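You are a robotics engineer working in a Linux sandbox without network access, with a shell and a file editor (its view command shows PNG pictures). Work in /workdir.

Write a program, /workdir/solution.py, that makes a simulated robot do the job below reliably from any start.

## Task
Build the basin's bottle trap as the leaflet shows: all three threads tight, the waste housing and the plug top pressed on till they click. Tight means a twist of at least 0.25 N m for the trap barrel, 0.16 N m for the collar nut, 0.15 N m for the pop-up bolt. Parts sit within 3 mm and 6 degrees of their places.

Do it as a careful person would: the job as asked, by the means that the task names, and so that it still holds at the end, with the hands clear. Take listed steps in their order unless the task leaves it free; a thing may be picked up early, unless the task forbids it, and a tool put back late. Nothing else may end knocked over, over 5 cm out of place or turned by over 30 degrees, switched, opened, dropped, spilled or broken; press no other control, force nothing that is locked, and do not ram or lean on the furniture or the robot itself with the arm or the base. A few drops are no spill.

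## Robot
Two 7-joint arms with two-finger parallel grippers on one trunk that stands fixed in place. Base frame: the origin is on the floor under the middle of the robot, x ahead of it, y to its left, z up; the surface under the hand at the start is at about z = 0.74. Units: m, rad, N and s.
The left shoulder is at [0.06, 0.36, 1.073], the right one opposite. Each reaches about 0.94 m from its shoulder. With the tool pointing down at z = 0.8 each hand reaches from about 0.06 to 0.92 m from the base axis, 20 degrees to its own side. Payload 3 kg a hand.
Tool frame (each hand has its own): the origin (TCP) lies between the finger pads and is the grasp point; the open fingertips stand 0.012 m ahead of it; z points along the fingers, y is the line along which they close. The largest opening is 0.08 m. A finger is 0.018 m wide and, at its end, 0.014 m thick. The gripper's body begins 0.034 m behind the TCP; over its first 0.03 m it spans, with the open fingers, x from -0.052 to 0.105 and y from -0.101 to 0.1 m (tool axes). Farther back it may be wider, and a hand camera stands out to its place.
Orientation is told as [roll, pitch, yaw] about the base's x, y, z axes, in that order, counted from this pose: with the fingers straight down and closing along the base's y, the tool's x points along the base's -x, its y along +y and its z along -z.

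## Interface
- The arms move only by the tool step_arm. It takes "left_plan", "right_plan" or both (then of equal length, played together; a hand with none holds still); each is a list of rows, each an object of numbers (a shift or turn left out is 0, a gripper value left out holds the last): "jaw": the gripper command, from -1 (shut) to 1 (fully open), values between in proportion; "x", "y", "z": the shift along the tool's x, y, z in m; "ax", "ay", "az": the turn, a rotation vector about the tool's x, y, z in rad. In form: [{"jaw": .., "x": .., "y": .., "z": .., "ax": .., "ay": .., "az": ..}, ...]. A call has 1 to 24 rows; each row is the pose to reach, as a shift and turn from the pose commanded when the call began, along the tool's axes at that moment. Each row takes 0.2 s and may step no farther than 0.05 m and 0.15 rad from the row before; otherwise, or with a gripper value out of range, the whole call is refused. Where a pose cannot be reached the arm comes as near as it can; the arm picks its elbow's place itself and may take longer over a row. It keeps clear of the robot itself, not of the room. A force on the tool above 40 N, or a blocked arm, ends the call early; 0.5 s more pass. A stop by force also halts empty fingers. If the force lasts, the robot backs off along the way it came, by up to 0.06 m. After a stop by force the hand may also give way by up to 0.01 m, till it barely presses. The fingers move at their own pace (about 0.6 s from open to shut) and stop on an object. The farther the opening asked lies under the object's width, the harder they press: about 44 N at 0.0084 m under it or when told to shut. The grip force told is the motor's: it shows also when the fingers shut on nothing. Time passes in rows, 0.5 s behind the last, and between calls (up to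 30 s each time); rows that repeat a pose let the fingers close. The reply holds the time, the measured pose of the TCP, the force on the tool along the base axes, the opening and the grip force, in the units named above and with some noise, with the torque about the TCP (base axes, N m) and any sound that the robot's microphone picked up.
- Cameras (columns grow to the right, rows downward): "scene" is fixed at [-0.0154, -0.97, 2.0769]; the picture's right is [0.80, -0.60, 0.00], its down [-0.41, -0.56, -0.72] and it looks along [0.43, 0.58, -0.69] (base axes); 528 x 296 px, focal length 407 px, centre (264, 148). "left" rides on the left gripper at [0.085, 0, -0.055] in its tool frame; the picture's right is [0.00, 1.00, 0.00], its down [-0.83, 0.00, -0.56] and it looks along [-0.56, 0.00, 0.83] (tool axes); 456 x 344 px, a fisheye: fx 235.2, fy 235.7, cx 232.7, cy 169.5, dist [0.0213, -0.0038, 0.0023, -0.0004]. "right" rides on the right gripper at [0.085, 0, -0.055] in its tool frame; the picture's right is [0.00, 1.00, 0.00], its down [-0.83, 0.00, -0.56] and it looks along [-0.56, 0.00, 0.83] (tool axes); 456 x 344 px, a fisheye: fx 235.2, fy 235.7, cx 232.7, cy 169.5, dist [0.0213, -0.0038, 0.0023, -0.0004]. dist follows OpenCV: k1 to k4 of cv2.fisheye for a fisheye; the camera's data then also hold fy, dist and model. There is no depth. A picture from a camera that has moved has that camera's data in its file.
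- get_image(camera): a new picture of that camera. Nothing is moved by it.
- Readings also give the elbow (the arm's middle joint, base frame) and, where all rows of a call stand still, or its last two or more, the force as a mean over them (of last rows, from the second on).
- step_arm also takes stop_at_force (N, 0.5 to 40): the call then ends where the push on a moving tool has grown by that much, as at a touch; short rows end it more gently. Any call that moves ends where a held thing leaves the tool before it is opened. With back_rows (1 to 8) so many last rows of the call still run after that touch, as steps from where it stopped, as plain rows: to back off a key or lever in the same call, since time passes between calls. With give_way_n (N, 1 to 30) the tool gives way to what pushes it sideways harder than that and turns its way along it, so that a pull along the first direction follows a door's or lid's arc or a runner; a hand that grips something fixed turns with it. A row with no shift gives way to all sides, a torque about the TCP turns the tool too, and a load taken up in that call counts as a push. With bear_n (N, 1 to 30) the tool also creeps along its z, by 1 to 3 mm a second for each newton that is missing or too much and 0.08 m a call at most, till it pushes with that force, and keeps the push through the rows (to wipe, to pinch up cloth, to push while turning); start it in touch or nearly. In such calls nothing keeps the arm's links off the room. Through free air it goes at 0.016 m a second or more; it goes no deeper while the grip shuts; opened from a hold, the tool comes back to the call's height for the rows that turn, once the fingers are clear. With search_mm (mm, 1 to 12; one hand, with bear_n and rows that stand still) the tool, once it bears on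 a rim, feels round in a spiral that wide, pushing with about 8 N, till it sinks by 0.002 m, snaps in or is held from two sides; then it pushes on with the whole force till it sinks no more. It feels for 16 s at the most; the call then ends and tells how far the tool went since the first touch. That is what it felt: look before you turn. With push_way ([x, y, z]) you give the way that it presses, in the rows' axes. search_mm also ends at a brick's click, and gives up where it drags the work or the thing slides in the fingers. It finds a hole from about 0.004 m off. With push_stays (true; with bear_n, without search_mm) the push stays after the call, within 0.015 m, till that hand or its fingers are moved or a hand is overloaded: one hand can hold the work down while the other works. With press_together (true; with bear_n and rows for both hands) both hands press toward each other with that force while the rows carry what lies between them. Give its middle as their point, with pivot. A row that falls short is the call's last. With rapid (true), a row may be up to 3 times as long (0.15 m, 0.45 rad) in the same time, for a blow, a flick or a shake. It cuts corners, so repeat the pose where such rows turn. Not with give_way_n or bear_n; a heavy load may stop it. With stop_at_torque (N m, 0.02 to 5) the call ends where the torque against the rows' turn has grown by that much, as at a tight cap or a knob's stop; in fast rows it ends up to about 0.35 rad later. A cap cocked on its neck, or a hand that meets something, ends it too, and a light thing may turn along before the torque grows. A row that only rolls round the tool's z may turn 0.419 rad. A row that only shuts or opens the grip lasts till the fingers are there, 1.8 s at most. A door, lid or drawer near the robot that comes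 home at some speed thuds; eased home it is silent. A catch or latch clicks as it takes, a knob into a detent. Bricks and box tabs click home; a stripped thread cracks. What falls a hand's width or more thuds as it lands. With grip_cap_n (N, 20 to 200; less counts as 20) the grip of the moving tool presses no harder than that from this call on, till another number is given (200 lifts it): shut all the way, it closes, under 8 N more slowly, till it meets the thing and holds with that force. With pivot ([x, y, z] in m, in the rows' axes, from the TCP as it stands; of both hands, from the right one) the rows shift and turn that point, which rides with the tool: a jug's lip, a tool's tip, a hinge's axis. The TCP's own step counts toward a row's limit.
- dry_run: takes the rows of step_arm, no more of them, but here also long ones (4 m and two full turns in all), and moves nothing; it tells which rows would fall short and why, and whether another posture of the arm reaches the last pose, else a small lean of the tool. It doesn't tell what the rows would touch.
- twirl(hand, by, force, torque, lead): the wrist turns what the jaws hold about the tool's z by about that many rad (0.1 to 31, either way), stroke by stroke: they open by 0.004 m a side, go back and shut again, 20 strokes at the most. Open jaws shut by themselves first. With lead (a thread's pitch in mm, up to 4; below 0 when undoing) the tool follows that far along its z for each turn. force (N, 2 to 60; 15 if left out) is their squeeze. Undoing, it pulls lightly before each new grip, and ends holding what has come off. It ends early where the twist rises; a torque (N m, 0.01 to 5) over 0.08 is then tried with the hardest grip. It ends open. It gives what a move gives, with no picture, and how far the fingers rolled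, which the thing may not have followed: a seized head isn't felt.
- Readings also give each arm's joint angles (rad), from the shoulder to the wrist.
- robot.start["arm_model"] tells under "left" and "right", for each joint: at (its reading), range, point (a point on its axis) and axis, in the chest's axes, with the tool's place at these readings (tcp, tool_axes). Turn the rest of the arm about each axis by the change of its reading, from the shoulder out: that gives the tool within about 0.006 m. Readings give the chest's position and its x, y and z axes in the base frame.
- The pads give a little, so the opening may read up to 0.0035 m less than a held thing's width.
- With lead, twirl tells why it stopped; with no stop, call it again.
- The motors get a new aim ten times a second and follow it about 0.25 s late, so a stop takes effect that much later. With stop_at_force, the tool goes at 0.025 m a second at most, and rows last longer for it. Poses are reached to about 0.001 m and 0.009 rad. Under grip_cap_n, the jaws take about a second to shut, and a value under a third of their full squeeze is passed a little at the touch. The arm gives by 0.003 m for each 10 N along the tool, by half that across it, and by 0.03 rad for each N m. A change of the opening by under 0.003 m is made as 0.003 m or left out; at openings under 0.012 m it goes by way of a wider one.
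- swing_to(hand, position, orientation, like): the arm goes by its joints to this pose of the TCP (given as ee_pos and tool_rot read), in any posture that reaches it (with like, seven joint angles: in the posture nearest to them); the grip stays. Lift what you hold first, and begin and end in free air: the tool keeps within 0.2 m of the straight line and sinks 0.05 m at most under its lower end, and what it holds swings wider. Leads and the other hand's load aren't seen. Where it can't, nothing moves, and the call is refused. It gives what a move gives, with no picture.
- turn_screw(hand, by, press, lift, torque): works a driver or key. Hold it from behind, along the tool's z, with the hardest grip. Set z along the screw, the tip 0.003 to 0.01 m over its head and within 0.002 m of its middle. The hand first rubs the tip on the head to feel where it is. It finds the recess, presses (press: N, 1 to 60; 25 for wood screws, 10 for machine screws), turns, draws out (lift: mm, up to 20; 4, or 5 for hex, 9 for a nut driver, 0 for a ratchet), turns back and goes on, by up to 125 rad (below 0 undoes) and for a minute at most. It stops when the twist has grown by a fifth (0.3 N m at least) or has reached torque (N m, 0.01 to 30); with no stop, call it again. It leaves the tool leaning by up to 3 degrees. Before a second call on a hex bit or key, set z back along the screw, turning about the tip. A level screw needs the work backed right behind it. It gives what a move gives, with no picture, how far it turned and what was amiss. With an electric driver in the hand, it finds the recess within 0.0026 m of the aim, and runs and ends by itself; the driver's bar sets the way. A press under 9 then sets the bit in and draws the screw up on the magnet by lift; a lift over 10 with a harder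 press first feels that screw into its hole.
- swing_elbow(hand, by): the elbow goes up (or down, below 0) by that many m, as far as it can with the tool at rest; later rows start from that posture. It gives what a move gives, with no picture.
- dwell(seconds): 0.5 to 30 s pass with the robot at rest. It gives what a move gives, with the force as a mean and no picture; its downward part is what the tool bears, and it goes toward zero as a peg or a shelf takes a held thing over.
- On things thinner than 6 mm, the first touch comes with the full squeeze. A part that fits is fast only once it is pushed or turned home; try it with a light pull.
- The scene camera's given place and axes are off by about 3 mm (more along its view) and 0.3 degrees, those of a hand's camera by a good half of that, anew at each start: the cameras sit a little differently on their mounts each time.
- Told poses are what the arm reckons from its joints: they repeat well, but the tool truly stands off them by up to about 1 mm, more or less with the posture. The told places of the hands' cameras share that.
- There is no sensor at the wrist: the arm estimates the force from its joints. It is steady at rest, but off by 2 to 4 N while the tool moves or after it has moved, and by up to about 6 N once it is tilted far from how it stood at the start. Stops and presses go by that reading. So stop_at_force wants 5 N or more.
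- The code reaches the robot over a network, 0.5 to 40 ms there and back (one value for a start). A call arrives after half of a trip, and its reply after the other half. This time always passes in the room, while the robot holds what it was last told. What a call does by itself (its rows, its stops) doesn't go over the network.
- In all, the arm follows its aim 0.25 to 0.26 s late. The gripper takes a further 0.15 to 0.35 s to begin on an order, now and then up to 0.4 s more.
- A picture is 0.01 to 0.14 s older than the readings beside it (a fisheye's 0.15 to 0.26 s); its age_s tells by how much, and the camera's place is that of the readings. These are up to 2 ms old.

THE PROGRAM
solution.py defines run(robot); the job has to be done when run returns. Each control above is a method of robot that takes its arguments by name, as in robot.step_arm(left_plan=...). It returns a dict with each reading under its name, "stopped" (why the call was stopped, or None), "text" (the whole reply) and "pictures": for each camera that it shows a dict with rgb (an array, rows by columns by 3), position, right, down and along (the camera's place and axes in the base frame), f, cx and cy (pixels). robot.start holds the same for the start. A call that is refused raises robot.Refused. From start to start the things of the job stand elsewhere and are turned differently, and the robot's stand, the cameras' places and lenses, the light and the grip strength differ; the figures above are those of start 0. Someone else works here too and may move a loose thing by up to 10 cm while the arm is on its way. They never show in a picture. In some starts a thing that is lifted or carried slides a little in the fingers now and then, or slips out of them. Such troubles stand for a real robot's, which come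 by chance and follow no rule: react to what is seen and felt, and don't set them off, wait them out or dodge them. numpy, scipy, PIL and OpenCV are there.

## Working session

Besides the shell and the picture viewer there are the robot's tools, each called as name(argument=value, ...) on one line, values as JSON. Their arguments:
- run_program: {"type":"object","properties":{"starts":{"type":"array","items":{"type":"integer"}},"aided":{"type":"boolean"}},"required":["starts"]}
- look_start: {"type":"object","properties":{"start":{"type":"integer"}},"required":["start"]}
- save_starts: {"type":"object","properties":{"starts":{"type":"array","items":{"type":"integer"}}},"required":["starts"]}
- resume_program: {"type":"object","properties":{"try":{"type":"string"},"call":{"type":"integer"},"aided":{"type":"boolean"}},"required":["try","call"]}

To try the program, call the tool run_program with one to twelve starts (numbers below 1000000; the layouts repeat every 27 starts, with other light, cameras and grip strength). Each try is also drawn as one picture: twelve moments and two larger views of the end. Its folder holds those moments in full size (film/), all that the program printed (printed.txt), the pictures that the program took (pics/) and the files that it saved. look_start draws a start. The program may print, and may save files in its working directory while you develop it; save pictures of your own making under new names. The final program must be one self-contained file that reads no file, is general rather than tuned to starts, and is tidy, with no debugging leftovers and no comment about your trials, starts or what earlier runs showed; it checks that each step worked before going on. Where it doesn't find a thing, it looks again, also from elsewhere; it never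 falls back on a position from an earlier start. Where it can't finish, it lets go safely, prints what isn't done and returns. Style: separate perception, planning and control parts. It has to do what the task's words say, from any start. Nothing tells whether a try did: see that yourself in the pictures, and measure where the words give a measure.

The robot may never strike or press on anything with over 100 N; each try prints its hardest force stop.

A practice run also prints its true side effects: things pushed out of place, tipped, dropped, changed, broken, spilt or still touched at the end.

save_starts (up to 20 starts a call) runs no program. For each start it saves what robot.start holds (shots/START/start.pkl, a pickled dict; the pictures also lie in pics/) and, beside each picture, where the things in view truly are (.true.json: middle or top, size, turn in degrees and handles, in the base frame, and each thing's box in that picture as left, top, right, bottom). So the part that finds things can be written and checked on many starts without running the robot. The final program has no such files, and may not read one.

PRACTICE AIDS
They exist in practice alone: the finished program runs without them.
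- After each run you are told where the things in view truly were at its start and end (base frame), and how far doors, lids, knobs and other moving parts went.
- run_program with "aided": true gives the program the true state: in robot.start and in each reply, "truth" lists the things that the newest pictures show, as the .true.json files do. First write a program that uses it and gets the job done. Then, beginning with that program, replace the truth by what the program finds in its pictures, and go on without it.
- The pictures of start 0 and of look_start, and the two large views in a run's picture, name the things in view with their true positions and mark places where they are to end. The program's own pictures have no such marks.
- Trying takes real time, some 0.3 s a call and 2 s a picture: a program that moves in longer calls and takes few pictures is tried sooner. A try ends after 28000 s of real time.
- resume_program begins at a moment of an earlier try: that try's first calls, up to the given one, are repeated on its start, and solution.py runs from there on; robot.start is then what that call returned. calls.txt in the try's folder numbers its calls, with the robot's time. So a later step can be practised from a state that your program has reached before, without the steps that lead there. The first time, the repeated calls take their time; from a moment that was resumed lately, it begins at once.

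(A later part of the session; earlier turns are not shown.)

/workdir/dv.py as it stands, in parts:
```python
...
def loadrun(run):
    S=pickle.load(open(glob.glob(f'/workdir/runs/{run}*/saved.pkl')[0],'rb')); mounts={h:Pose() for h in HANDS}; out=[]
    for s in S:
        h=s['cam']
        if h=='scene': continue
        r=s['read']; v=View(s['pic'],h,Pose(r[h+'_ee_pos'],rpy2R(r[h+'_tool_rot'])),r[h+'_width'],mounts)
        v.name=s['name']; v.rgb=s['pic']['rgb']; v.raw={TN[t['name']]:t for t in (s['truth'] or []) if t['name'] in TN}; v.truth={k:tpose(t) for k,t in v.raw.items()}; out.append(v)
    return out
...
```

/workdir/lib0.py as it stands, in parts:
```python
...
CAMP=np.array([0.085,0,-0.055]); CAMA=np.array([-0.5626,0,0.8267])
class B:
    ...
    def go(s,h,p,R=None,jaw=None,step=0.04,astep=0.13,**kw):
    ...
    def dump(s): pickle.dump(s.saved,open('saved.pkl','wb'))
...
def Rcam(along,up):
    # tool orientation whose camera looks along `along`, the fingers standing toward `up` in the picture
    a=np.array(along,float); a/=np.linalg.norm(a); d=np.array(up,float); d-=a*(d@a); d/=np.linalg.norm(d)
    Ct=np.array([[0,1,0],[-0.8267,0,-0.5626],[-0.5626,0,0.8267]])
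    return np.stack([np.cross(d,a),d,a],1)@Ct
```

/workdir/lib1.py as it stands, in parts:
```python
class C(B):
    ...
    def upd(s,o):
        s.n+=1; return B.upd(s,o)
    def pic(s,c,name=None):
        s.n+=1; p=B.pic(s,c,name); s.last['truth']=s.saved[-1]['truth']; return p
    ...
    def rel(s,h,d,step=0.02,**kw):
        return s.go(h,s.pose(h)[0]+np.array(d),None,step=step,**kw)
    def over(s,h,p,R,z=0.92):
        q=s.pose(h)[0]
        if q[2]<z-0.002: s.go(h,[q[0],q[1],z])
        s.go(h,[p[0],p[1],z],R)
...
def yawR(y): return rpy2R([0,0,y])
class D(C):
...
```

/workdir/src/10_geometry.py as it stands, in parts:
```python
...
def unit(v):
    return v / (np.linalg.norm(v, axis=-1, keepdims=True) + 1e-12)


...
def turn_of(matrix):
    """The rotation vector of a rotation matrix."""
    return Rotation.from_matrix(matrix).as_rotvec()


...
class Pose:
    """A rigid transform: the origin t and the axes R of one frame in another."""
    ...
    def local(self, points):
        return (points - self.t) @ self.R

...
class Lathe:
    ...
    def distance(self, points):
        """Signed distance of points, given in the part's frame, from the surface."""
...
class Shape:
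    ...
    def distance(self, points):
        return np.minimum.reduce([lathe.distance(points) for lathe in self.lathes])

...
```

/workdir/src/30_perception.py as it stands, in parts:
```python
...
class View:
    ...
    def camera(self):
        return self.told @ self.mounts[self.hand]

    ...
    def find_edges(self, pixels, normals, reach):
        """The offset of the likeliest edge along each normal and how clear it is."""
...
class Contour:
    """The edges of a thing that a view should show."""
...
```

View /workdir/tmp/a.png

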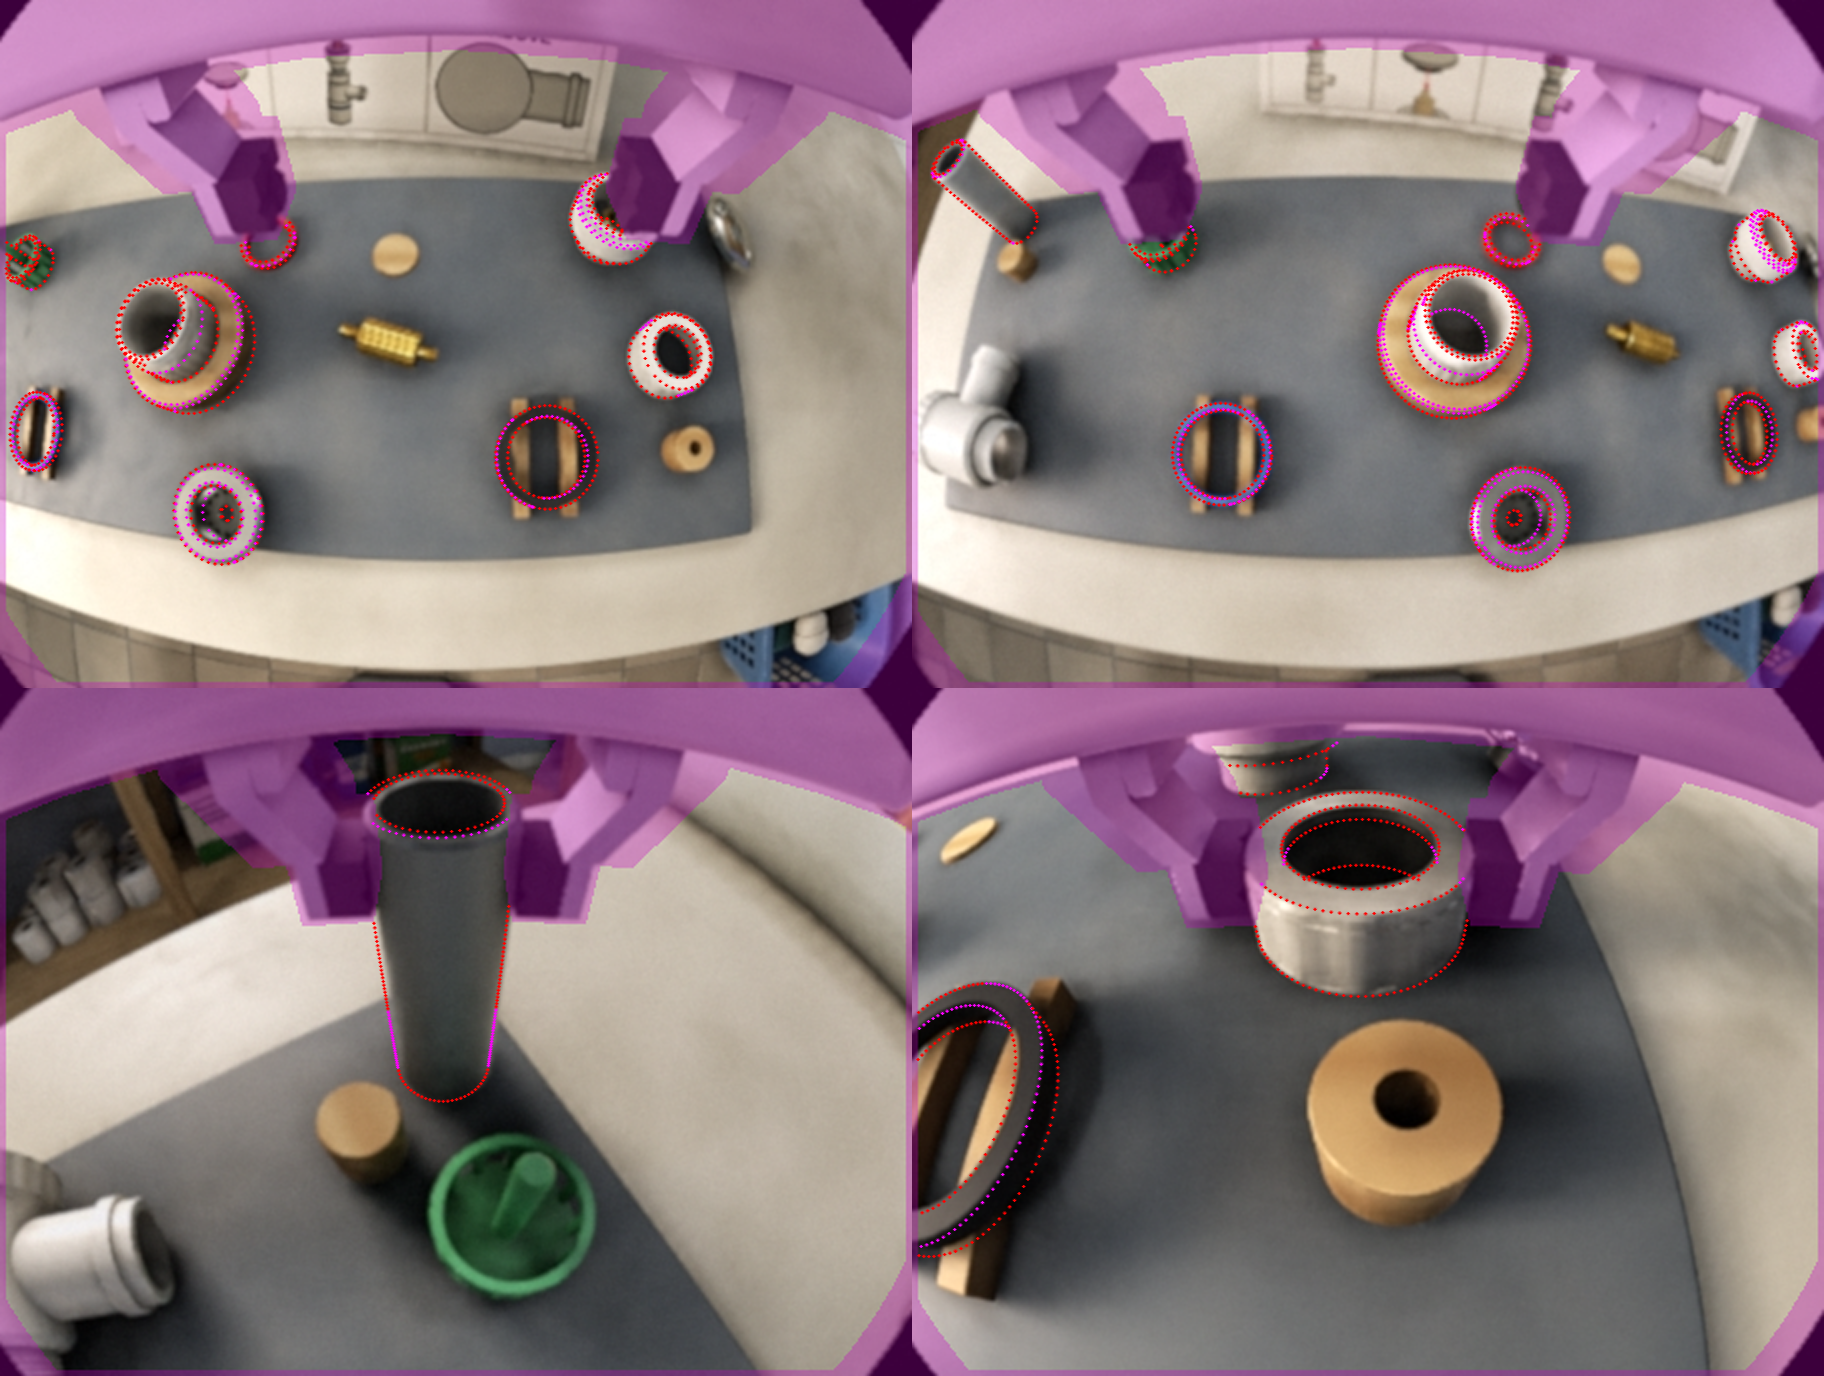

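```bash
cd /workdir; df -h . | tail -1; cat > e22.py <<'E'
import time
def both(b,pl,Rl,pr,Rr):
    while True:
        a=b.rows('left',pl,Rl,1.0); c=b.rows('right',pr,Rr,1.0); n=max(len(a),len(c)); a+=[a[-1]]*(n-len(a)); c+=[c[-1]]*(n-len(c))
        b.upd(b.r.step_arm(left_plan=a[:24],right_plan=c[:24]))
        if n<=24: return
def run(robot):
    b=D(robot); log=open('log.txt','w')
    for c in ('left','right'): b.saved.append(dict(name='start',cam=c,pic=robot.start['pictures'][c],truth=robot.start.get('truth'),read={k:v for k,v in b.last.items() if k not in('pictures','truth','arm_model')}))
    for rows in ([dict(z=0.05),dict(z=0.05,az=3.0),dict(z=0.05,az=-1.0)],[dict(x=-0.5),dict(x=-0.1,ay=1.2)],[dict(z=0.05,az=1.0)],[dict(az=-4.0)]):
        t=time.time()
        try: o=robot.dry_run(left_plan=rows); print(time.time()-t,{k:v for k,v in o.items()},file=log)
        except robot.Refused as e: print('REF',e,file=log)
    R=Rcam([np.sin(0.28),0,-np.cos(0.28)],[1,0,0]); T={}
    for x,yl,yr in ((0.64,0.42,-0.06),(0.69,0.26,-0.22),(0.64,0.10,-0.38)):
        both(b,np.array([x,yl,1.02])-R@CAMP,R,np.array([x,yr,1.02])-R@CAMP,R); time.sleep(0.3)
        for h in ('left','right'):
            b.pic(h,'survey'); T.update({t['name']:t for t in b.last['truth']})
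    c=np.array(T['trap base']['centre'])
    for y in (1.5,0.2,-1.1,-2.4):
        both(b,[0.71,c[1]+0.17,0.885],yawR(y),[0.71,c[1]-0.17,0.885],yawR(-y)); time.sleep(0.3)
        for h in ('left','right'): b.pic(h,'roll')
    both(b,[0.55,0.45,1.0],yawR(-1),[0.55,-0.45,1.0],yawR(1))
    for h,sg in (('left',1),('right',-1)):
        sh=np.array([0.06,0.36*sg]); ys=[0.9,-0.9]
        names=[k for k,t in T.items() if 'board' not in k and 'leaflet' not in k and t['centre'][2]>0.74 and (t['centre'][1]>c[1]+0.001)==(h=='left')]
        for name in sorted(names,key=lambda k:-sg*T[k]['centre'][1]):
            t=T[name]; p=np.array(t['centre']); d=np.linalg.norm(p[:2]-sh)
            if d>0.78: p[:2]=sh+(p[:2]-sh)*0.78/d
            z=max(t['foot_top_z'][1]+0.03,0.82); tb=T.get('dip tube')
            if tb:
                dt=np.linalg.norm(np.array(tb['centre'][:2])-p[:2]); z=max(z,0.872 if dt<0.10 else 0.83 if dt<0.15 else 0)
            if np.linalg.norm(c[:2]-p[:2])<0.1: z=max(z,0.83)
            p[2]=z; b.over(h,p,yawR(ys[0]),0.88)
            for y in ys:
                b.go(h,p,yawR(y)); time.sleep(0.3); b.pic(h,'close '+name)
                T.update({t['name']:t for t in b.last['truth']})
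            ys=ys[::-1]
        b.rel(h,[0,0,0.1]); b.go(h,[0.55,0.45*sg,1.0],yawR(0))
    b.dump(); pickle.dump(robot.start['arm_model'],open('arm.pkl','wb'))
E
cat lib0.py lib1.py e22.py > solution.py
```

```text
/dev/vda        252G  2.0G   80G   3% /
```

run_program(starts=[216,217,218,219,220,221,222,223,224,225,226,227], aided=true)

```text
start 216: the program ran to its end; ended at 139 s after 100 calls; force stops 0; side effects: none; picture: runs/031_start216/film.png
truly, at the start (base frame, m): hair sieve middle [0.623, 0.103, 0.777], turned -169.0 degrees; base seal middle [0.672, 0.205, 0.759], turned -90.0 degrees; dip tube middle [0.842, 0.393, 0.797], turned -134.0 degrees; tube washer middle [0.708, 0.365, 0.751], turned 75.0 degrees; waste gasket middle [0.672, -0.155, 0.76], turned -90.0 degrees; strainer flange middle [0.652, -0.299, 0.757], turned 88.0 degrees; trap barrel middle [0.788, 0.153, 0.772], turned 26.0 degrees; collar nut middle [0.64, -0.006, 0.758], turned -40.0 degrees; waste housing middle [0.824, -0.115, 0.769], turned -34.0 degrees; pop-up bolt middle [0.84, -0.322, 0.751], turned 157.0 degrees; plug top middle [0.733, -0.058, 0.758], turned -174.0 degrees; trap base middle [0.74, 0.07, 0.776], turned -90.0 degrees; grey draining board middle [0.74, 0.07, 0.755], turned -90.0 degrees
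truly, at the end (base frame, m): hair sieve middle [0.623, 0.103, 0.777], turned -169.0 degrees; base seal middle [0.672, 0.205, 0.759], turned -90.0 degrees; dip tube middle [0.842, 0.393, 0.797], turned -134.0 degrees; tube washer middle [0.708, 0.365, 0.751], turned 75.0 degrees; waste gasket middle [0.672, -0.155, 0.76], turned -90.0 degrees; strainer flange middle [0.652, -0.299, 0.757], turned 88.0 degrees; trap barrel middle [0.788, 0.153, 0.772], turned 26.0 degrees; collar nut middle [0.64, -0.006, 0.758], turned -40.0 degrees; waste housing middle [0.824, -0.115, 0.769], turned -34.0 degrees; pop-up bolt middle [0.84, -0.322, 0.751], turned 157.0 degrees; plug top middle [0.733, -0.058, 0.758], turned -174.0 degrees

start 217: the program ran to its end; ended at 138 s after 100 calls; force stops 0; side effects: none; picture: runs/031_start217/film.png
truly, at the start (base frame, m): hair sieve middle [0.774, 0.078, 0.777], turned 88.0 degrees; base seal middle [0.672, 0.105, 0.759], turned -90.0 degrees; dip tube middle [0.688, 0.297, 0.797], turned -105.0 degrees; tube washer middle [0.848, 0.179, 0.751], turned -153.0 degrees; waste gasket middle [0.672, -0.255, 0.76], turned -90.0 degrees; strainer flange middle [0.769, -0.223, 0.757], turned -112.0 degrees; trap barrel middle [0.752, 0.177, 0.772], turned -91.0 degrees; collar nut middle [0.812, -0.118, 0.758], turned 125.0 degrees; waste housing middle [0.618, 0.001, 0.769], turned -108.0 degrees; pop-up bolt middle [0.734, -0.12, 0.759], turned 15.0 degrees; plug top middle [0.804, -0.411, 0.755], turned 15.0 degrees; trap base middle [0.74, -0.03, 0.776], turned -90.0 degrees; grey draining board middle [0.74, -0.03, 0.755], turned -90.0 degrees
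truly, at the end (base frame, m): hair sieve middle [0.774, 0.078, 0.777], turned 88.0 degrees; base seal middle [0.672, 0.105, 0.759], turned -90.0 degrees; dip tube middle [0.688, 0.297, 0.797], turned -105.0 degrees; tube washer middle [0.848, 0.179, 0.751], turned -153.0 degrees; waste gasket middle [0.672, -0.255, 0.76], turned -90.0 degrees; strainer flange middle [0.769, -0.223, 0.757], turned -112.0 degrees; trap barrel middle [0.752, 0.177, 0.772], turned -91.0 degrees; collar nut middle [0.812, -0.118, 0.758], turned 125.0 degrees; waste housing middle [0.618, 0.001, 0.769], turned -108.0 degrees; pop-up bolt middle [0.734, -0.12, 0.759], turned 15.0 degrees; plug top middle [0.804, -0.411, 0.755], turned 15.0 degrees

start 218: the program ran to its end; ended at 140 s after 100 calls; force stops 0; side effects: none; picture: runs/031_start218/film.png
truly, at the start (base frame, m): hair sieve middle [0.666, -0.069, 0.777], turned 59.0 degrees; base seal middle [0.672, 0.105, 0.759], turned -90.0 degrees; dip tube middle [0.797, 0.175, 0.797], turned 73.0 degrees; tube washer middle [0.817, -0.04, 0.751], turned 170.0 degrees; waste gasket middle [0.672, -0.255, 0.76], turned -90.0 degrees; strainer flange middle [0.771, -0.279, 0.757], turned 0.0 degrees; trap barrel middle [0.608, 0.266, 0.768], turned -28.0 degrees; collar nut middle [0.604, -0.402, 0.755], turned -91.0 degrees; waste housing middle [0.811, 0.096, 0.769], turned 107.0 degrees; pop-up bolt middle [0.723, -0.374, 0.759], turned 70.0 degrees; plug top middle [0.849, -0.385, 0.758], turned -70.0 degrees; trap base middle [0.74, -0.03, 0.776], turned -90.0 degrees; grey draining board middle [0.74, -0.03, 0.755], turned -90.0 degrees
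truly, at the end (base frame, m): hair sieve middle [0.666, -0.069, 0.777], turned 59.0 degrees; base seal middle [0.672, 0.105, 0.759], turned -90.0 degrees; dip tube middle [0.797, 0.175, 0.797], turned 73.0 degrees; tube washer middle [0.817, -0.04, 0.751], turned 170.0 degrees; waste gasket middle [0.672, -0.255, 0.76], turned -90.0 degrees; strainer flange middle [0.771, -0.279, 0.757], turned 0.0 degrees; trap barrel middle [0.608, 0.266, 0.768], turned -28.0 degrees; collar nut middle [0.604, -0.402, 0.755], turned -91.0 degrees; waste housing middle [0.811, 0.096, 0.769], turned 107.0 degrees; pop-up bolt middle [0.723, -0.374, 0.759], turned 70.0 degrees; plug top middle [0.849, -0.385, 0.758], turned -70.0 degrees

start 219: the program ran to its end; ended at 139 s after 100 calls; force stops 0; side effects: none; picture: runs/031_start219/film.png
truly, at the start (base frame, m): hair sieve middle [0.63, 0.068, 0.777], turned 12.0 degrees; base seal middle [0.672, 0.205, 0.759], turned -90.0 degrees; dip tube middle [0.837, 0.353, 0.797], turned -118.0 degrees; tube washer middle [0.712, 0.263, 0.751], turned -17.0 degrees; waste gasket middle [0.672, -0.155, 0.76], turned -90.0 degrees; strainer flange middle [0.754, -0.098, 0.757], turned 95.0 degrees; trap barrel middle [0.818, 0.174, 0.772], turned -21.0 degrees; collar nut middle [0.814, -0.185, 0.758], turned -60.0 degrees; waste housing middle [0.819, 0.081, 0.769], turned -91.0 degrees; pop-up bolt middle [0.623, -0.294, 0.759], turned 65.0 degrees; plug top middle [0.79, -0.272, 0.758], turned 103.0 degrees; trap base middle [0.74, 0.07, 0.776], turned -90.0 degrees; grey draining board middle [0.74, 0.07, 0.755], turned -90.0 degrees
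truly, at the end (base frame, m): hair sieve middle [0.63, 0.068, 0.777], turned 12.0 degrees; base seal middle [0.672, 0.205, 0.759], turned -90.0 degrees; dip tube middle [0.837, 0.353, 0.797], turned -118.0 degrees; tube washer middle [0.712, 0.263, 0.751], turned -17.0 degrees; waste gasket middle [0.672, -0.155, 0.76], turned -90.0 degrees; strainer flange middle [0.754, -0.098, 0.757], turned 95.0 degrees; trap barrel middle [0.818, 0.174, 0.772], turned -21.0 degrees; collar nut middle [0.814, -0.185, 0.758], turned -60.0 degrees; waste housing middle [0.819, 0.081, 0.769], turned -91.0 degrees; pop-up bolt middle [0.623, -0.294, 0.759], turned 65.0 degrees; plug top middle [0.79, -0.272, 0.758], turned 103.0 degrees

start 220: the program ran to its end; ended at 137 s after 100 calls; force stops 0; side effects: none; picture: runs/031_start220/film.png
truly, at the start (base frame, m): hair sieve middle [0.729, 0.323, 0.777], turned -135.0 degrees; base seal middle [0.672, 0.105, 0.759], turned -90.0 degrees; dip tube middle [0.726, 0.04, 0.797], turned -122.0 degrees; tube washer middle [0.864, 0.28, 0.751], turned 57.0 degrees; waste gasket middle [0.672, -0.255, 0.76], turned -90.0 degrees; strainer flange middle [0.794, -0.293, 0.757], turned 2.0 degrees; trap barrel middle [0.758, 0.206, 0.772], turned 98.0 degrees; collar nut middle [0.725, -0.156, 0.758], turned 46.0 degrees; waste housing middle [0.802, 0.053, 0.769], turned 167.0 degrees; pop-up bolt middle [0.889, -0.323, 0.751], turned -120.0 degrees; plug top middle [0.749, -0.388, 0.758], turned -79.0 degrees; trap base middle [0.74, -0.03, 0.776], turned -90.0 degrees; grey draining board middle [0.74, -0.03, 0.755], turned -90.0 degrees
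truly, at the end (base frame, m): hair sieve middle [0.729, 0.323, 0.777], turned -135.0 degrees; base seal middle [0.672, 0.105, 0.759], turned -90.0 degrees; dip tube middle [0.726, 0.04, 0.797], turned -122.0 degrees; tube washer middle [0.864, 0.28, 0.751], turned 57.0 degrees; waste gasket middle [0.672, -0.255, 0.76], turned -90.0 degrees; strainer flange middle [0.794, -0.293, 0.757], turned 2.0 degrees; trap barrel middle [0.758, 0.206, 0.772], turned 98.0 degrees; collar nut middle [0.725, -0.156, 0.758], turned 46.0 degrees; waste housing middle [0.802, 0.053, 0.769], turned 167.0 degrees; pop-up bolt middle [0.889, -0.323, 0.751], turned -120.0 degrees; plug top middle [0.749, -0.388, 0.758], turned -79.0 degrees

start 221: the program ran to its end; ended at 138 s after 100 calls; force stops 0; side effects: none; picture: runs/031_start221/film.png
truly, at the start (base frame, m): hair sieve middle [0.83, -0.01, 0.777], turned -53.0 degrees; base seal middle [0.672, 0.105, 0.759], turned -90.0 degrees; dip tube middle [0.76, 0.171, 0.797], turned -177.0 degrees; tube washer middle [0.843, 0.23, 0.751], turned 159.0 degrees; waste gasket middle [0.672, -0.255, 0.76], turned -90.0 degrees; strainer flange middle [0.804, -0.334, 0.757], turned -164.0 degrees; trap barrel middle [0.634, 0.254, 0.772], turned 113.0 degrees; collar nut middle [0.672, -0.165, 0.758], turned -90.0 degrees; waste housing middle [0.792, -0.13, 0.769], turned 118.0 degrees; pop-up bolt middle [0.738, -0.258, 0.759], turned 30.0 degrees; plug top middle [0.633, -0.082, 0.758], turned 86.0 degrees; trap base middle [0.74, -0.03, 0.776], turned -90.0 degrees
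truly, at the end (base frame, m): hair sieve middle [0.83, -0.01, 0.777], turned -53.0 degrees; base seal middle [0.672, 0.105, 0.759], turned -90.0 degrees; dip tube middle [0.76, 0.171, 0.797], turned -177.0 degrees; tube washer middle [0.843, 0.23, 0.751], turned 159.0 degrees; waste gasket middle [0.672, -0.255, 0.76], turned -90.0 degrees; strainer flange middle [0.804, -0.334, 0.757], turned -164.0 degrees; trap barrel middle [0.634, 0.254, 0.772], turned 113.0 degrees; collar nut middle [0.672, -0.165, 0.758], turned -90.0 degrees; waste housing middle [0.792, -0.13, 0.769], turned 118.0 degrees; pop-up bolt middle [0.738, -0.258, 0.759], turned 30.0 degrees; plug top middle [0.633, -0.082, 0.758], turned 86.0 degrees

start 222: the program ran to its end; ended at 142 s after 100 calls; force stops 0; side effects: none; picture: runs/031_start222/film.png
truly, at the start (base frame, m): hair sieve middle [0.867, 0.201, 0.777], turned 169.0 degrees; base seal middle [0.672, 0.105, 0.759], turned -90.0 degrees; dip tube middle [0.719, 0.224, 0.797], turned -17.0 degrees; tube washer middle [0.613, -0.002, 0.751], turned 123.0 degrees; waste gasket middle [0.672, -0.255, 0.76], turned -90.0 degrees; strainer flange middle [0.802, -0.255, 0.757], turned -90.0 degrees; trap barrel middle [0.648, 0.322, 0.772], turned -2.0 degrees; collar nut middle [0.695, -0.163, 0.758], turned -132.0 degrees; waste housing middle [0.615, -0.082, 0.769], turned 79.0 degrees; pop-up bolt middle [0.817, -0.422, 0.751], turned -153.0 degrees; plug top middle [0.772, -0.409, 0.756], turned -102.0 degrees; trap base middle [0.74, -0.03, 0.776], turned -90.0 degrees; grey draining board middle [0.74, -0.03, 0.755], turned -90.0 degrees
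truly, at the end (base frame, m): hair sieve middle [0.867, 0.201, 0.777], turned 169.0 degrees; base seal middle [0.672, 0.105, 0.759], turned -90.0 degrees; dip tube middle [0.719, 0.224, 0.797], turned -17.0 degrees; tube washer middle [0.613, -0.002, 0.751], turned 123.0 degrees; waste gasket middle [0.672, -0.255, 0.76], turned -90.0 degrees; strainer flange middle [0.802, -0.255, 0.757], turned -90.0 degrees; trap barrel middle [0.648, 0.322, 0.772], turned -2.0 degrees; collar nut middle [0.695, -0.163, 0.758], turned -132.0 degrees; waste housing middle [0.615, -0.082, 0.769], turned 79.0 degrees; pop-up bolt middle [0.817, -0.422, 0.751], turned -153.0 degrees; plug top middle [0.772, -0.409, 0.756], turned -102.0 degrees

start 223: the program ran to its end; ended at 138 s after 100 calls; force stops 0; side effects: none; picture: runs/031_start223/film.png
truly, at the start (base frame, m): hair sieve middle [0.637, 0.0, 0.777], turned -66.0 degrees; base seal middle [0.672, 0.155, 0.759], turned -90.0 degrees; dip tube middle [0.774, 0.129, 0.797], turned -51.0 degrees; tube washer middle [0.743, 0.36, 0.751], turned 114.0 degrees; waste gasket middle [0.672, -0.205, 0.76], turned -90.0 degrees; strainer flange middle [0.789, -0.172, 0.757], turned 176.0 degrees; trap barrel middle [0.62, 0.368, 0.77], turned 153.0 degrees; collar nut middle [0.639, -0.113, 0.758], turned 26.0 degrees; waste housing middle [0.775, -0.067, 0.769], turned 81.0 degrees; pop-up bolt middle [0.706, -0.317, 0.759], turned 85.0 degrees; plug top middle [0.81, -0.326, 0.758], turned -170.0 degrees; trap base middle [0.74, 0.02, 0.776], turned -90.0 degrees; grey draining board middle [0.74, 0.02, 0.755], turned -90.0 degrees
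truly, at the end (base frame, m): hair sieve middle [0.637, 0.0, 0.777], turned -66.0 degrees; base seal middle [0.672, 0.155, 0.759], turned -90.0 degrees; dip tube middle [0.774, 0.129, 0.797], turned -51.0 degrees; tube washer middle [0.743, 0.36, 0.751], turned 114.0 degrees; waste gasket middle [0.672, -0.205, 0.76], turned -90.0 degrees; strainer flange middle [0.789, -0.172, 0.757], turned 176.0 degrees; trap barrel middle [0.62, 0.368, 0.77], turned 153.0 degrees; collar nut middle [0.639, -0.113, 0.758], turned 26.0 degrees; waste housing middle [0.775, -0.067, 0.769], turned 81.0 degrees; pop-up bolt middle [0.706, -0.317, 0.759], turned 85.0 degrees; plug top middle [0.81, -0.326, 0.758], turned -170.0 degrees

start 224: the program ran to its end; ended at 138 s after 100 calls; force stops 0; side effects: none; picture: runs/031_start224/film.png
truly, at the start (base frame, m): hair sieve middle [0.738, 0.355, 0.774], turned -29.0 degrees; base seal middle [0.672, 0.105, 0.759], turned -90.0 degrees; dip tube middle [0.841, 0.181, 0.797], turned 174.0 degrees; tube washer middle [0.872, 0.235, 0.75], turned 95.0 degrees; waste gasket middle [0.672, -0.255, 0.76], turned -90.0 degrees; strainer flange middle [0.628, -0.379, 0.757], turned -4.0 degrees; trap barrel middle [0.724, 0.199, 0.772], turned 176.0 degrees; collar nut middle [0.735, -0.177, 0.758], turned 104.0 degrees; waste housing middle [0.821, -0.082, 0.769], turned 72.0 degrees; pop-up bolt middle [0.74, -0.09, 0.759], turned -37.0 degrees; plug top middle [0.656, -0.078, 0.758], turned -24.0 degrees; trap base middle [0.74, -0.03, 0.776], turned -90.0 degrees; grey draining board middle [0.74, -0.03, 0.755], turned -90.0 degrees
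truly, at the end (base frame, m): hair sieve middle [0.738, 0.355, 0.774], turned -29.0 degrees; base seal middle [0.672, 0.105, 0.759], turned -90.0 degrees; dip tube middle [0.841, 0.181, 0.797], turned 174.0 degrees; tube washer middle [0.872, 0.235, 0.75], turned 95.0 degrees; waste gasket middle [0.672, -0.255, 0.76], turned -90.0 degrees; strainer flange middle [0.628, -0.379, 0.757], turned -4.0 degrees; trap barrel middle [0.724, 0.199, 0.772], turned 176.0 degrees; collar nut middle [0.735, -0.177, 0.758], turned 104.0 degrees; waste housing middle [0.821, -0.082, 0.769], turned 72.0 degrees; pop-up bolt middle [0.74, -0.09, 0.759], turned -37.0 degrees; plug top middle [0.656, -0.078, 0.758], turned -24.0 degrees

start 225: the program ran to its end; ended at 140 s after 100 calls; force stops 0; side effects: none; picture: runs/031_start225/film.png
truly, at the start (base frame, m): hair sieve middle [0.883, 0.32, 0.773], turned 166.0 degrees; base seal middle [0.672, 0.105, 0.759], turned -90.0 degrees; dip tube middle [0.767, 0.247, 0.797], turned -178.0 degrees; tube washer middle [0.684, 0.196, 0.751], turned 15.0 degrees; waste gasket middle [0.672, -0.255, 0.76], turned -90.0 degrees; strainer flange middle [0.802, -0.255, 0.757], turned -90.0 degrees; trap barrel middle [0.636, 0.297, 0.771], turned -165.0 degrees; collar nut middle [0.73, -0.187, 0.758], turned 88.0 degrees; waste housing middle [0.618, -0.057, 0.769], turned -24.0 degrees; pop-up bolt middle [0.802, -0.037, 0.759], turned 45.0 degrees; plug top middle [0.748, -0.388, 0.758], turned 163.0 degrees; trap base middle [0.74, -0.03, 0.776], turned -90.0 degrees; grey draining board middle [0.74, -0.03, 0.755], turned -90.0 degrees
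truly, at the end (base frame, m): hair sieve middle [0.883, 0.32, 0.773], turned 166.0 degrees; base seal middle [0.672, 0.105, 0.759], turned -90.0 degrees; dip tube middle [0.767, 0.247, 0.797], turned -178.0 degrees; tube washer middle [0.684, 0.196, 0.751], turned 15.0 degrees; waste gasket middle [0.672, -0.255, 0.76], turned -90.0 degrees; strainer flange middle [0.802, -0.255, 0.757], turned -90.0 degrees; trap barrel middle [0.636, 0.297, 0.771], turned -165.0 degrees; collar nut middle [0.73, -0.187, 0.758], turned 88.0 degrees; waste housing middle [0.618, -0.057, 0.769], turned -24.0 degrees; pop-up bolt middle [0.802, -0.037, 0.759], turned 45.0 degrees; plug top middle [0.748, -0.388, 0.758], turned 163.0 degrees

start 226: the program ran to its end; ended at 140 s after 100 calls; force stops 0; side effects: none; picture: runs/031_start226/film.png
truly, at the start (base frame, m): hair sieve middle [0.636, 0.022, 0.777], turned -179.0 degrees; base seal middle [0.672, 0.105, 0.759], turned -90.0 degrees; dip tube middle [0.806, 0.067, 0.797], turned -88.0 degrees; tube washer middle [0.837, 0.336, 0.751], turned -126.0 degrees; waste gasket middle [0.672, -0.255, 0.76], turned -90.0 degrees; strainer flange middle [0.823, -0.225, 0.757], turned -114.0 degrees; trap barrel middle [0.838, 0.203, 0.772], turned -169.0 degrees; collar nut middle [0.602, -0.144, 0.756], turned -90.0 degrees; waste housing middle [0.746, -0.139, 0.769], turned -73.0 degrees; pop-up bolt middle [0.721, -0.392, 0.759], turned 69.0 degrees; plug top middle [0.829, -0.412, 0.755], turned -179.0 degrees; trap base middle [0.74, -0.03, 0.776], turned -90.0 degrees; grey draining board middle [0.74, -0.03, 0.755], turned -90.0 degrees
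truly, at the end (base frame, m): hair sieve middle [0.636, 0.022, 0.777], turned -179.0 degrees; base seal middle [0.672, 0.105, 0.759], turned -90.0 degrees; dip tube middle [0.806, 0.067, 0.797], turned -88.0 degrees; tube washer middle [0.837, 0.336, 0.751], turned -126.0 degrees; waste gasket middle [0.672, -0.255, 0.76], turned -90.0 degrees; strainer flange middle [0.823, -0.225, 0.757], turned -114.0 degrees; trap barrel middle [0.838, 0.203, 0.772], turned -169.0 degrees; collar nut middle [0.602, -0.144, 0.756], turned -90.0 degrees; waste housing middle [0.746, -0.139, 0.769], turned -73.0 degrees; pop-up bolt middle [0.721, -0.392, 0.759], turned 69.0 degrees; plug top middle [0.829, -0.412, 0.755], turned -179.0 degrees

start 227: the program ran to its end; ended at 139 s after 100 calls; force stops 0; side effects: none; picture: runs/031_start227/film.png
truly, at the start (base frame, m): hair sieve middle [0.747, 0.27, 0.777], turned 23.0 degrees; base seal middle [0.672, 0.105, 0.759], turned -90.0 degrees; dip tube middle [0.765, 0.402, 0.756], turned 179.0 degrees; tube washer middle [0.766, 0.171, 0.751], turned 87.0 degrees; waste gasket middle [0.672, -0.255, 0.76], turned -90.0 degrees; strainer flange middle [0.779, -0.261, 0.757], turned 62.0 degrees; trap barrel middle [0.877, 0.276, 0.77], turned 36.0 degrees; collar nut middle [0.641, -0.009, 0.758], turned 72.0 degrees; waste housing middle [0.751, -0.163, 0.769], turned -109.0 degrees; pop-up bolt middle [0.678, -0.149, 0.759], turned 106.0 degrees; plug top middle [0.815, -0.36, 0.758], turned -166.0 degrees; trap base middle [0.74, -0.03, 0.776], turned -90.0 degrees; grey draining board middle [0.74, -0.03, 0.755], turned -90.0 degrees
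truly, at the end (base frame, m): hair sieve middle [0.747, 0.27, 0.777], turned 23.0 degrees; base seal middle [0.672, 0.105, 0.759], turned -90.0 degrees; dip tube middle [0.765, 0.402, 0.756], turned 179.0 degrees; tube washer middle [0.766, 0.171, 0.751], turned 87.0 degrees; waste gasket middle [0.672, -0.255, 0.76], turned -90.0 degrees; strainer flange middle [0.779, -0.261, 0.757], turned 62.0 degrees; trap barrel middle [0.877, 0.276, 0.77], turned 36.0 degrees; collar nut middle [0.641, -0.009, 0.758], turned 72.0 degrees; waste housing middle [0.751, -0.163, 0.769], turned -109.0 degrees; pop-up bolt middle [0.678, -0.149, 0.759], turned 106.0 degrees; plug top middle [0.815, -0.36, 0.758], turned -166.0 degrees
```

```bash
cd /workdir; cat runs/031_start216/log.txt | cut -c1-900; cat > tmp/dims.py <<'E'
import sys; sys.path.insert(0,'/workdir')
from dv import *
np.set_printoptions(precision=2,suppress=True,linewidth=170)
ACC={}; OUT={}
for st in range(216,228):
    V=loadrun(f'031_start{st}'); T={}; raw={}
    for v in V[2:]: T.update(v.truth); raw.update(v.raw)
    if 'holder' not in T: T['holder']=Pose(T['base'].t)
    use=V[2:]
    sp={n:[0.0004]*3+[0.003]*3 if raw.get(n,{'tilt':0})['tilt']==0 else [0.002]*3+[0.05]*3 for n in T}
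    T={k:p for k,p in T.items() if k not in raw or raw[k]['tilt']==0 or raw[k]['tilt']>60}
    P,q=fit(T,V[2:16],sp,calibrate=True,reaches=(4,3,2,1.5))
    for n in P:
        vs=[v for v in use if np.linalg.norm(v.camera.t-P[n](SHAPES[n].middle))<0.2]
        if len(vs)<2: continue
        s=np.array(sp[n]); s[:3]=0.001
        Q,qq=fit({n:P[n]},vs,{n:s},others=P.items(),reaches=(3,2,2,1.5))
        for v in vs:
            c=Contour(v,n,Q[n],P.items(),spacing=2)
            if len(c.points)<6: continue
            off,cl=v.find_edges(c.pixels,c.normals,2.5); push=np.einsum('nij,nj->ni',c.slopes,c.normals)
            loc=Q[n].local(c.points); pl=push@Q[n].R; which=np.zeros(len(loc),int)
            if n=='barrel': which=(np.abs(SHAPES[n].lathes[1].distance(loc))<np.abs(SHAPES[n].lathes[0].distance(loc))).astype(int)
            for li,L in enumerate(SHAPES[n].lathes):
                m=which==li; l=L.frame.local(loc[m]); p=pl[m]@L.frame.R; rad=unit(l*[1,1,0])
                ACC.setdefault((n,li),[]).append(np.c_[c.places[m],(p*rad).sum(1)/1000,p[:,2]/1000,off[m],cl[m],c.weights[m]])
        OUT[st,n]=Q[n]
    OUT[st]=V[0].mounts
    print(st,{h:np.r_[m.t*1000,turn_of(m.R)*1000].round(1).tolist() for h,m in V[0].mounts.items()})
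for (n,li),a in ACC.items():
    a=np.concatenate(a); L=SHAPES[n].lathes[li]; s=f'{n}{li}: '
    for k in range(len(L.r)):
        for lim in (0,1):
            m=(np.abs(a[:,0]-k)<1e-6) if lim==0 else (a[:,0]>k+1e-6)&(a[:,0]<k+1)
            if m.sum()<150: continue
            b=a[m]; x=np.zeros(2)
            for w in (2,1,0.7,0.5,0.5,0.5):
                t=b[:,4]/(1+((b[:,3]-b[:,1:3]@x)/w)**2)**2; x=np.linalg.solve((b[:,1:3].T*t)@b[:,1:3]+np.diag([5,1e6 if lim else 5]),b[:,1:3].T@(t*b[:,3]))
            inl=(b[:,4]*(np.abs(b[:,3]-b[:,1:3]@x)<0.7)).mean()
            s+=(f'[wall {x[0]:+.1f} {inl:.1f}] ' if lim else f'({L.r[k]*1000:g},{L.z[k]*1000:g} {x[0]:+.1f},{x[1]:+.1f} q{inl:.1f}) ')
    print(s)
pickle.dump({k:(v.t,v.R) if isinstance(v,Pose) else {h:(m.t,m.R) for h,m in v.items()} for k,v in OUT.items()},open('/workdir/tmp/fit31.pkl','wb'))
E
time python tmp/dims.py
```

```text
0.14479541778564453 {'stopped': None, 'text': 'every row is in reach', 'every row is in reach': '', 'truth': [{'name': 'hair sieve', 'centre': [0.623, 0.103, 0.777], 'size': [0.042, 0.042, 0.058], 'yaw': -169.0, 'tilt': 0, 'foot_top_z': [0.748, 0.806]}, {'name': 'base seal', 'centre': [0.672, 0.205, 0.759], 'size': [0.058, 0.058, 0.005], 'yaw': -90.0, 'tilt': 0, 'foot_top_z': [0.757, 0.762]}, {'name': 'dip tube', 'centre': [0.842, 0.393, 0.797], 'size': [0.032, 0.032, 0.098], 'yaw': -134.0, 'tilt': 0, 'foot_top_z': [0.748, 0.846]}, {'name': 'tube washer', 'centre': [0.708, 0.365, 0.751], 'size': [0.039, 0.039, 0.007], 'yaw': 75.0, 'tilt': 0, 'foot_top_z': [0.748, 0.755]}, {'name': 'waste gasket', 'centre': [0.672, -0.155, 0.76], 'size': [0.058, 0.058, 0.006], 'yaw': -90.0, 'tilt': 0, 'foot_top_z': [0.757, 0.763]}, {'name': 'strainer flange', 'centre': [0.652, -0.299, 0.757], 'size': [0.0
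0.25643086433410645 {'stopped': None, 'text': 'left hand would fall short: row 1, 2 (row 1: the arm is stretched; short by 0.241 m and 0.0 rad; no clear posture reaches the last pose from here)', 'left hand would fall short': 'row 1, 2 (row 1: the arm is stretched; short by 0.241 m and 0.0 rad; no clear posture reaches the last pose from here)', 'truth': [{'name': 'hair sieve', 'centre': [0.623, 0.103, 0.777], 'size': [0.042, 0.042, 0.058], 'yaw': -169.0, 'tilt': 0, 'foot_top_z': [0.748, 0.806]}, {'name': 'base seal', 'centre': [0.672, 0.205, 0.759], 'size': [0.058, 0.058, 0.005], 'yaw': -90.0, 'tilt': 0, 'foot_top_z': [0.757, 0.762]}, {'name': 'dip tube', 'centre': [0.842, 0.393, 0.797], 'size': [0.032, 0.032, 0.098], 'yaw': -134.0, 'tilt': 0, 'foot_top_z': [0.748, 0.846]}, {'name': 'tube washer', 'centre': [0.708, 0.365, 0.751], 'size': [0.039, 0.039, 0.007], 'yaw': 75.0, 'tilt': 0, 'f
0.06130218505859375 {'stopped': None, 'text': 'every row is in reach', 'every row is in reach': '', 'truth': [{'name': 'hair sieve', 'centre': [0.623, 0.103, 0.777], 'size': [0.042, 0.042, 0.058], 'yaw': -169.0, 'tilt': 0, 'foot_top_z': [0.748, 0.806]}, {'name': 'base seal', 'centre': [0.672, 0.205, 0.759], 'size': [0.058, 0.058, 0.005], 'yaw': -90.0, 'tilt': 0, 'foot_top_z': [0.757, 0.762]}, {'name': 'dip tube', 'centre': [0.842, 0.393, 0.797], 'size': [0.032, 0.032, 0.098], 'yaw': -134.0, 'tilt': 0, 'foot_top_z': [0.748, 0.846]}, {'name': 'tube washer', 'centre': [0.708, 0.365, 0.751], 'size': [0.039, 0.039, 0.007], 'yaw': 75.0, 'tilt': 0, 'foot_top_z': [0.748, 0.755]}, {'name': 'waste gasket', 'centre': [0.672, -0.155, 0.76], 'size': [0.058, 0.058, 0.006], 'yaw': -90.0, 'tilt': 0, 'foot_top_z': [0.757, 0.763]}, {'name': 'strainer flange', 'centre': [0.652, -0.299, 0.757], 'size': [0.0
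0.3587503433227539 {'stopped': None, 'text': 'left hand would fall short: row 1 (row 1: joint 2, 7 at its end (1 is at the shoulder); short by 0.001 m and 1.257 rad; another posture of the arm reaches the last pose)', 'left hand would fall short': 'row 1 (row 1: joint 2, 7 at its end (1 is at the shoulder); short by 0.001 m and 1.257 rad; another posture of the arm reaches the last pose)', 'truth': [{'name': 'hair sieve', 'centre': [0.623, 0.103, 0.777], 'size': [0.042, 0.042, 0.058], 'yaw': -169.0, 'tilt': 0, 'foot_top_z': [0.748, 0.806]}, {'name': 'base seal', 'centre': [0.672, 0.205, 0.759], 'size': [0.058, 0.058, 0.005], 'yaw': -90.0, 'tilt': 0, 'foot_top_z': [0.757, 0.762]}, {'name': 'dip tube', 'centre': [0.842, 0.393, 0.797], 'size': [0.032, 0.032, 0.098], 'yaw': -134.0, 'tilt': 0, 'foot_top_z': [0.748, 0.846]}, {'name': 'tube washer', 'centre': [0.708, 0.365, 0.751], 'size': [0.0
216 {'left': [1.2, 0.6, -1.8, -3.6, -1.2, -2.1], 'right': [0.3, 0.2, -1.5, -3.9, 0.0, 2.5]}
217 {'left': [1.0, -1.1, 1.2, -4.6, 0.2, 1.7], 'right': [0.5, -0.4, 4.7, 1.2, -1.3, -0.4]}
218 {'left': [-2.2, -0.1, 0.8, -3.2, -0.8, 1.0], 'right': [2.4, -1.2, 2.4, -1.5, 0.1, -1.4]}
219 {'left': [1.9, -0.6, -0.3, -2.5, -0.7, -1.0], 'right': [-1.6, -1.5, 0.7, -1.5, 0.1, -1.5]}
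220 {'left': [0.9, 0.1, -1.0, -2.7, 0.5, 0.0], 'right': [1.5, 1.0, 3.0, -0.7, -3.0, 2.6]}
221 {'left': [0.6, -0.1, -0.8, 4.0, 1.9, 3.5], 'right': [2.0, -0.0, 1.5, -1.4, -4.7, 5.3]}
222 {'left': [0.3, 0.5, -2.2, 0.6, 0.7, -1.3], 'right': [1.9, -1.7, -0.6, -1.9, 3.4, 3.1]}
223 {'left': [-0.9, -1.3, 2.2, -1.1, -1.6, 0.4], 'right': [2.0, -0.4, 6.0, -1.1, -0.1, -3.1]}
224 {'left': [0.3, -1.4, -1.1, -4.0, 1.4, -1.2], 'right': [1.5, -1.1, 2.3, -3.1, 2.2, -0.7]}
225 {'left': [0.6, 0.3, 0.3, 3.8, -1.3, -0.4], 'right': [1.6, -1.5, 0.0, -0.8, 1.1, -2.5]}
226 {'left': [-0.9, 1.7, -2.3, -2.9, 4.3, 2.4], 'right': [1.7, -0.6, -3.0, -3.0, 3.9, 2.9]}
227 {'left': [0.4, -0.5, -0.9, -4.0, 0.2, -0.2], 'right': [0.0, -1.0, 0.4, -0.4, 2.7, -1.9]}
sieve0: (20,0 +0.3,-0.9 q0.3) [wall +0.1 0.3] (21,19 -0.2,-0.4 q0.4) (21,22 +0.1,-0.1 q0.7) (18,22 +0.2,+0.1 q0.8) [wall -0.1 0.5] (4,57 -0.4,-0.1 q0.1) (3,58 -0.0,-0.4 q0.1) 
seal0: (25.5,0 +0.0,+0.7 q0.6) (29,0 -0.4,-0.2 q0.6) [wall -0.0 0.9] (29,5 -0.0,-0.2 q0.9) (25.5,5 -0.3,-0.1 q0.9) 
tube0: (13,0 +0.2,-0.0 q0.6) (15,0 -0.2,-0.1 q0.7) (16,1 +0.0,+0.3 q0.7) [wall +0.0 0.7] (16,97 -0.0,-0.1 q0.6) (15,98 -0.0,+0.1 q0.5) (13,98 -0.1,-0.0 q0.9) 
washer0: (16.5,0 +0.3,+0.4 q0.7) (18,0 -0.4,-1.2 q0.2) [wall +0.0 0.8] (19.5,7 +0.1,-0.2 q0.9) (16.5,7 +0.2,-0.1 q0.8) 
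gasket0: (23,0 +0.3,+1.1 q0.6) (29,0 -0.1,+0.5 q0.8) [wall -0.1 0.7] (29,6 -0.1,-0.1 q0.8) (23,6 +0.3,+0.1 q0.7) 
flange0: (4.5,0 +0.7,-0.5 q0.4) (19,0 -0.4,+0.3 q0.4) (29.5,14 -0.1,+1.6 q0.7) (29.5,16.5 +0.0,-0.4 q0.7) (27,19 +0.1,-0.0 q0.8) (19,19 -1.1,-0.2 q0.9) (17,17 +0.7,+1.5 q0.6) (17,2 -0.1,-0.3 q0.4) (4.5,2 +0.6,+0.8 q0.9) 
barrel0: (25.5,0 +0.6,-0.1 q0.6) (28,0 +0.3,-0.0 q0.6) (29,1 -0.0,-0.5 q0.7) [wall +0.1 0.8] (29,13 -0.4,-0.2 q0.5) (27.5,14 +0.4,-0.6 q0.3) [wall -0.1 0.7] (27.5,56 -0.3,-0.5 q0.5) (25.5,58 -1.3,+0.2 q0.6) (20,58 -0.1,+0.1 q0.6) [wall +0.2 0.7] (20,71 +0.2,+0.2 q0.6) (19,72 +0.1,+0.3 q0.7) (16.5,72 +0.9,+0.2 q0.6) 
barrel1: (16,23 -0.1,+0.3 q0.2) [wall -0.0 0.2] (16,54 +0.0,-0.3 q0.2) (17,54 -0.1,-0.1 q0.2) [wall +0.0 0.2] (17,63 +0.1,+0.1 q0.1) (16,64 -0.4,+0.0 q0.3) (13,64 -0.3,+0.1 q0.3) 
nut0: (21,0 -0.2,+0.3 q0.7) (25,0 -0.1,-0.3 q0.8) [wall +0.0 0.8] (25,19.5 -0.4,+0.7 q0.8) (23.5,21 +0.7,-0.2 q0.7) (16.5,21 -0.2,-0.3 q0.9) (16.5,17 -0.0,+1.5 q0.4) 
housing0: (16.5,0 -0.1,-0.1 q0.3) (20,0 +0.1,-0.2 q0.6) (28,16 -0.1,+1.4 q0.6) [wall +0.1 0.8] (28,36.5 +0.0,+0.3 q0.7) (26.5,38 +0.8,-0.4 q0.5) (22.5,38 -0.2,+0.0 q0.4) [wall +0.1 0.5] (22.5,42 -0.1,-0.1 q0.3) (20,42 +0.4,-0.6 q0.6) 
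bolt0: (2.5,0 -0.1,+0.2 q0.3) [wall -0.2 0.4] (9,11 -0.2,+0.5 q0.2) (11,13 -0.4,+0.0 q0.4) [wall -0.1 0.5] (11,47 -0.2,+0.0 q0.4) (10,48 -0.1,-0.2 q0.4) [wall -0.1 0.4] (3.8,60 -0.2,+0.0 q0.2) 
plug0: (29,12 -0.0,+1.5 q0.6) (29,14 +0.0,-0.0 q0.7) 
base0: [wall +0.1 0.7] (28,41 -0.1,+0.7 q0.5) (25,42 +0.1,+0.0 q0.5) [wall +0.1 0.5] (25,55 -0.1,+0.1 q0.7) (24,56 +0.1,+0.1 q0.5) (22,56 +0.4,-0.1 q0.6) (22,4 +0.0,-0.5 q0.4) 
holder0: (29,0 +0.1,+0.1 q0.4) (45,0 -0.2,+0.0 q0.4) [wall -0.2 0.4] (45,20 -0.3,-0.4 q0.4) (43,22 -0.0,-0.1 q0.4) (29,22 +0.0,+0.1 q0.5) 
real	0m38.176s
user	0m45.100s
sys	0m0.276s
```

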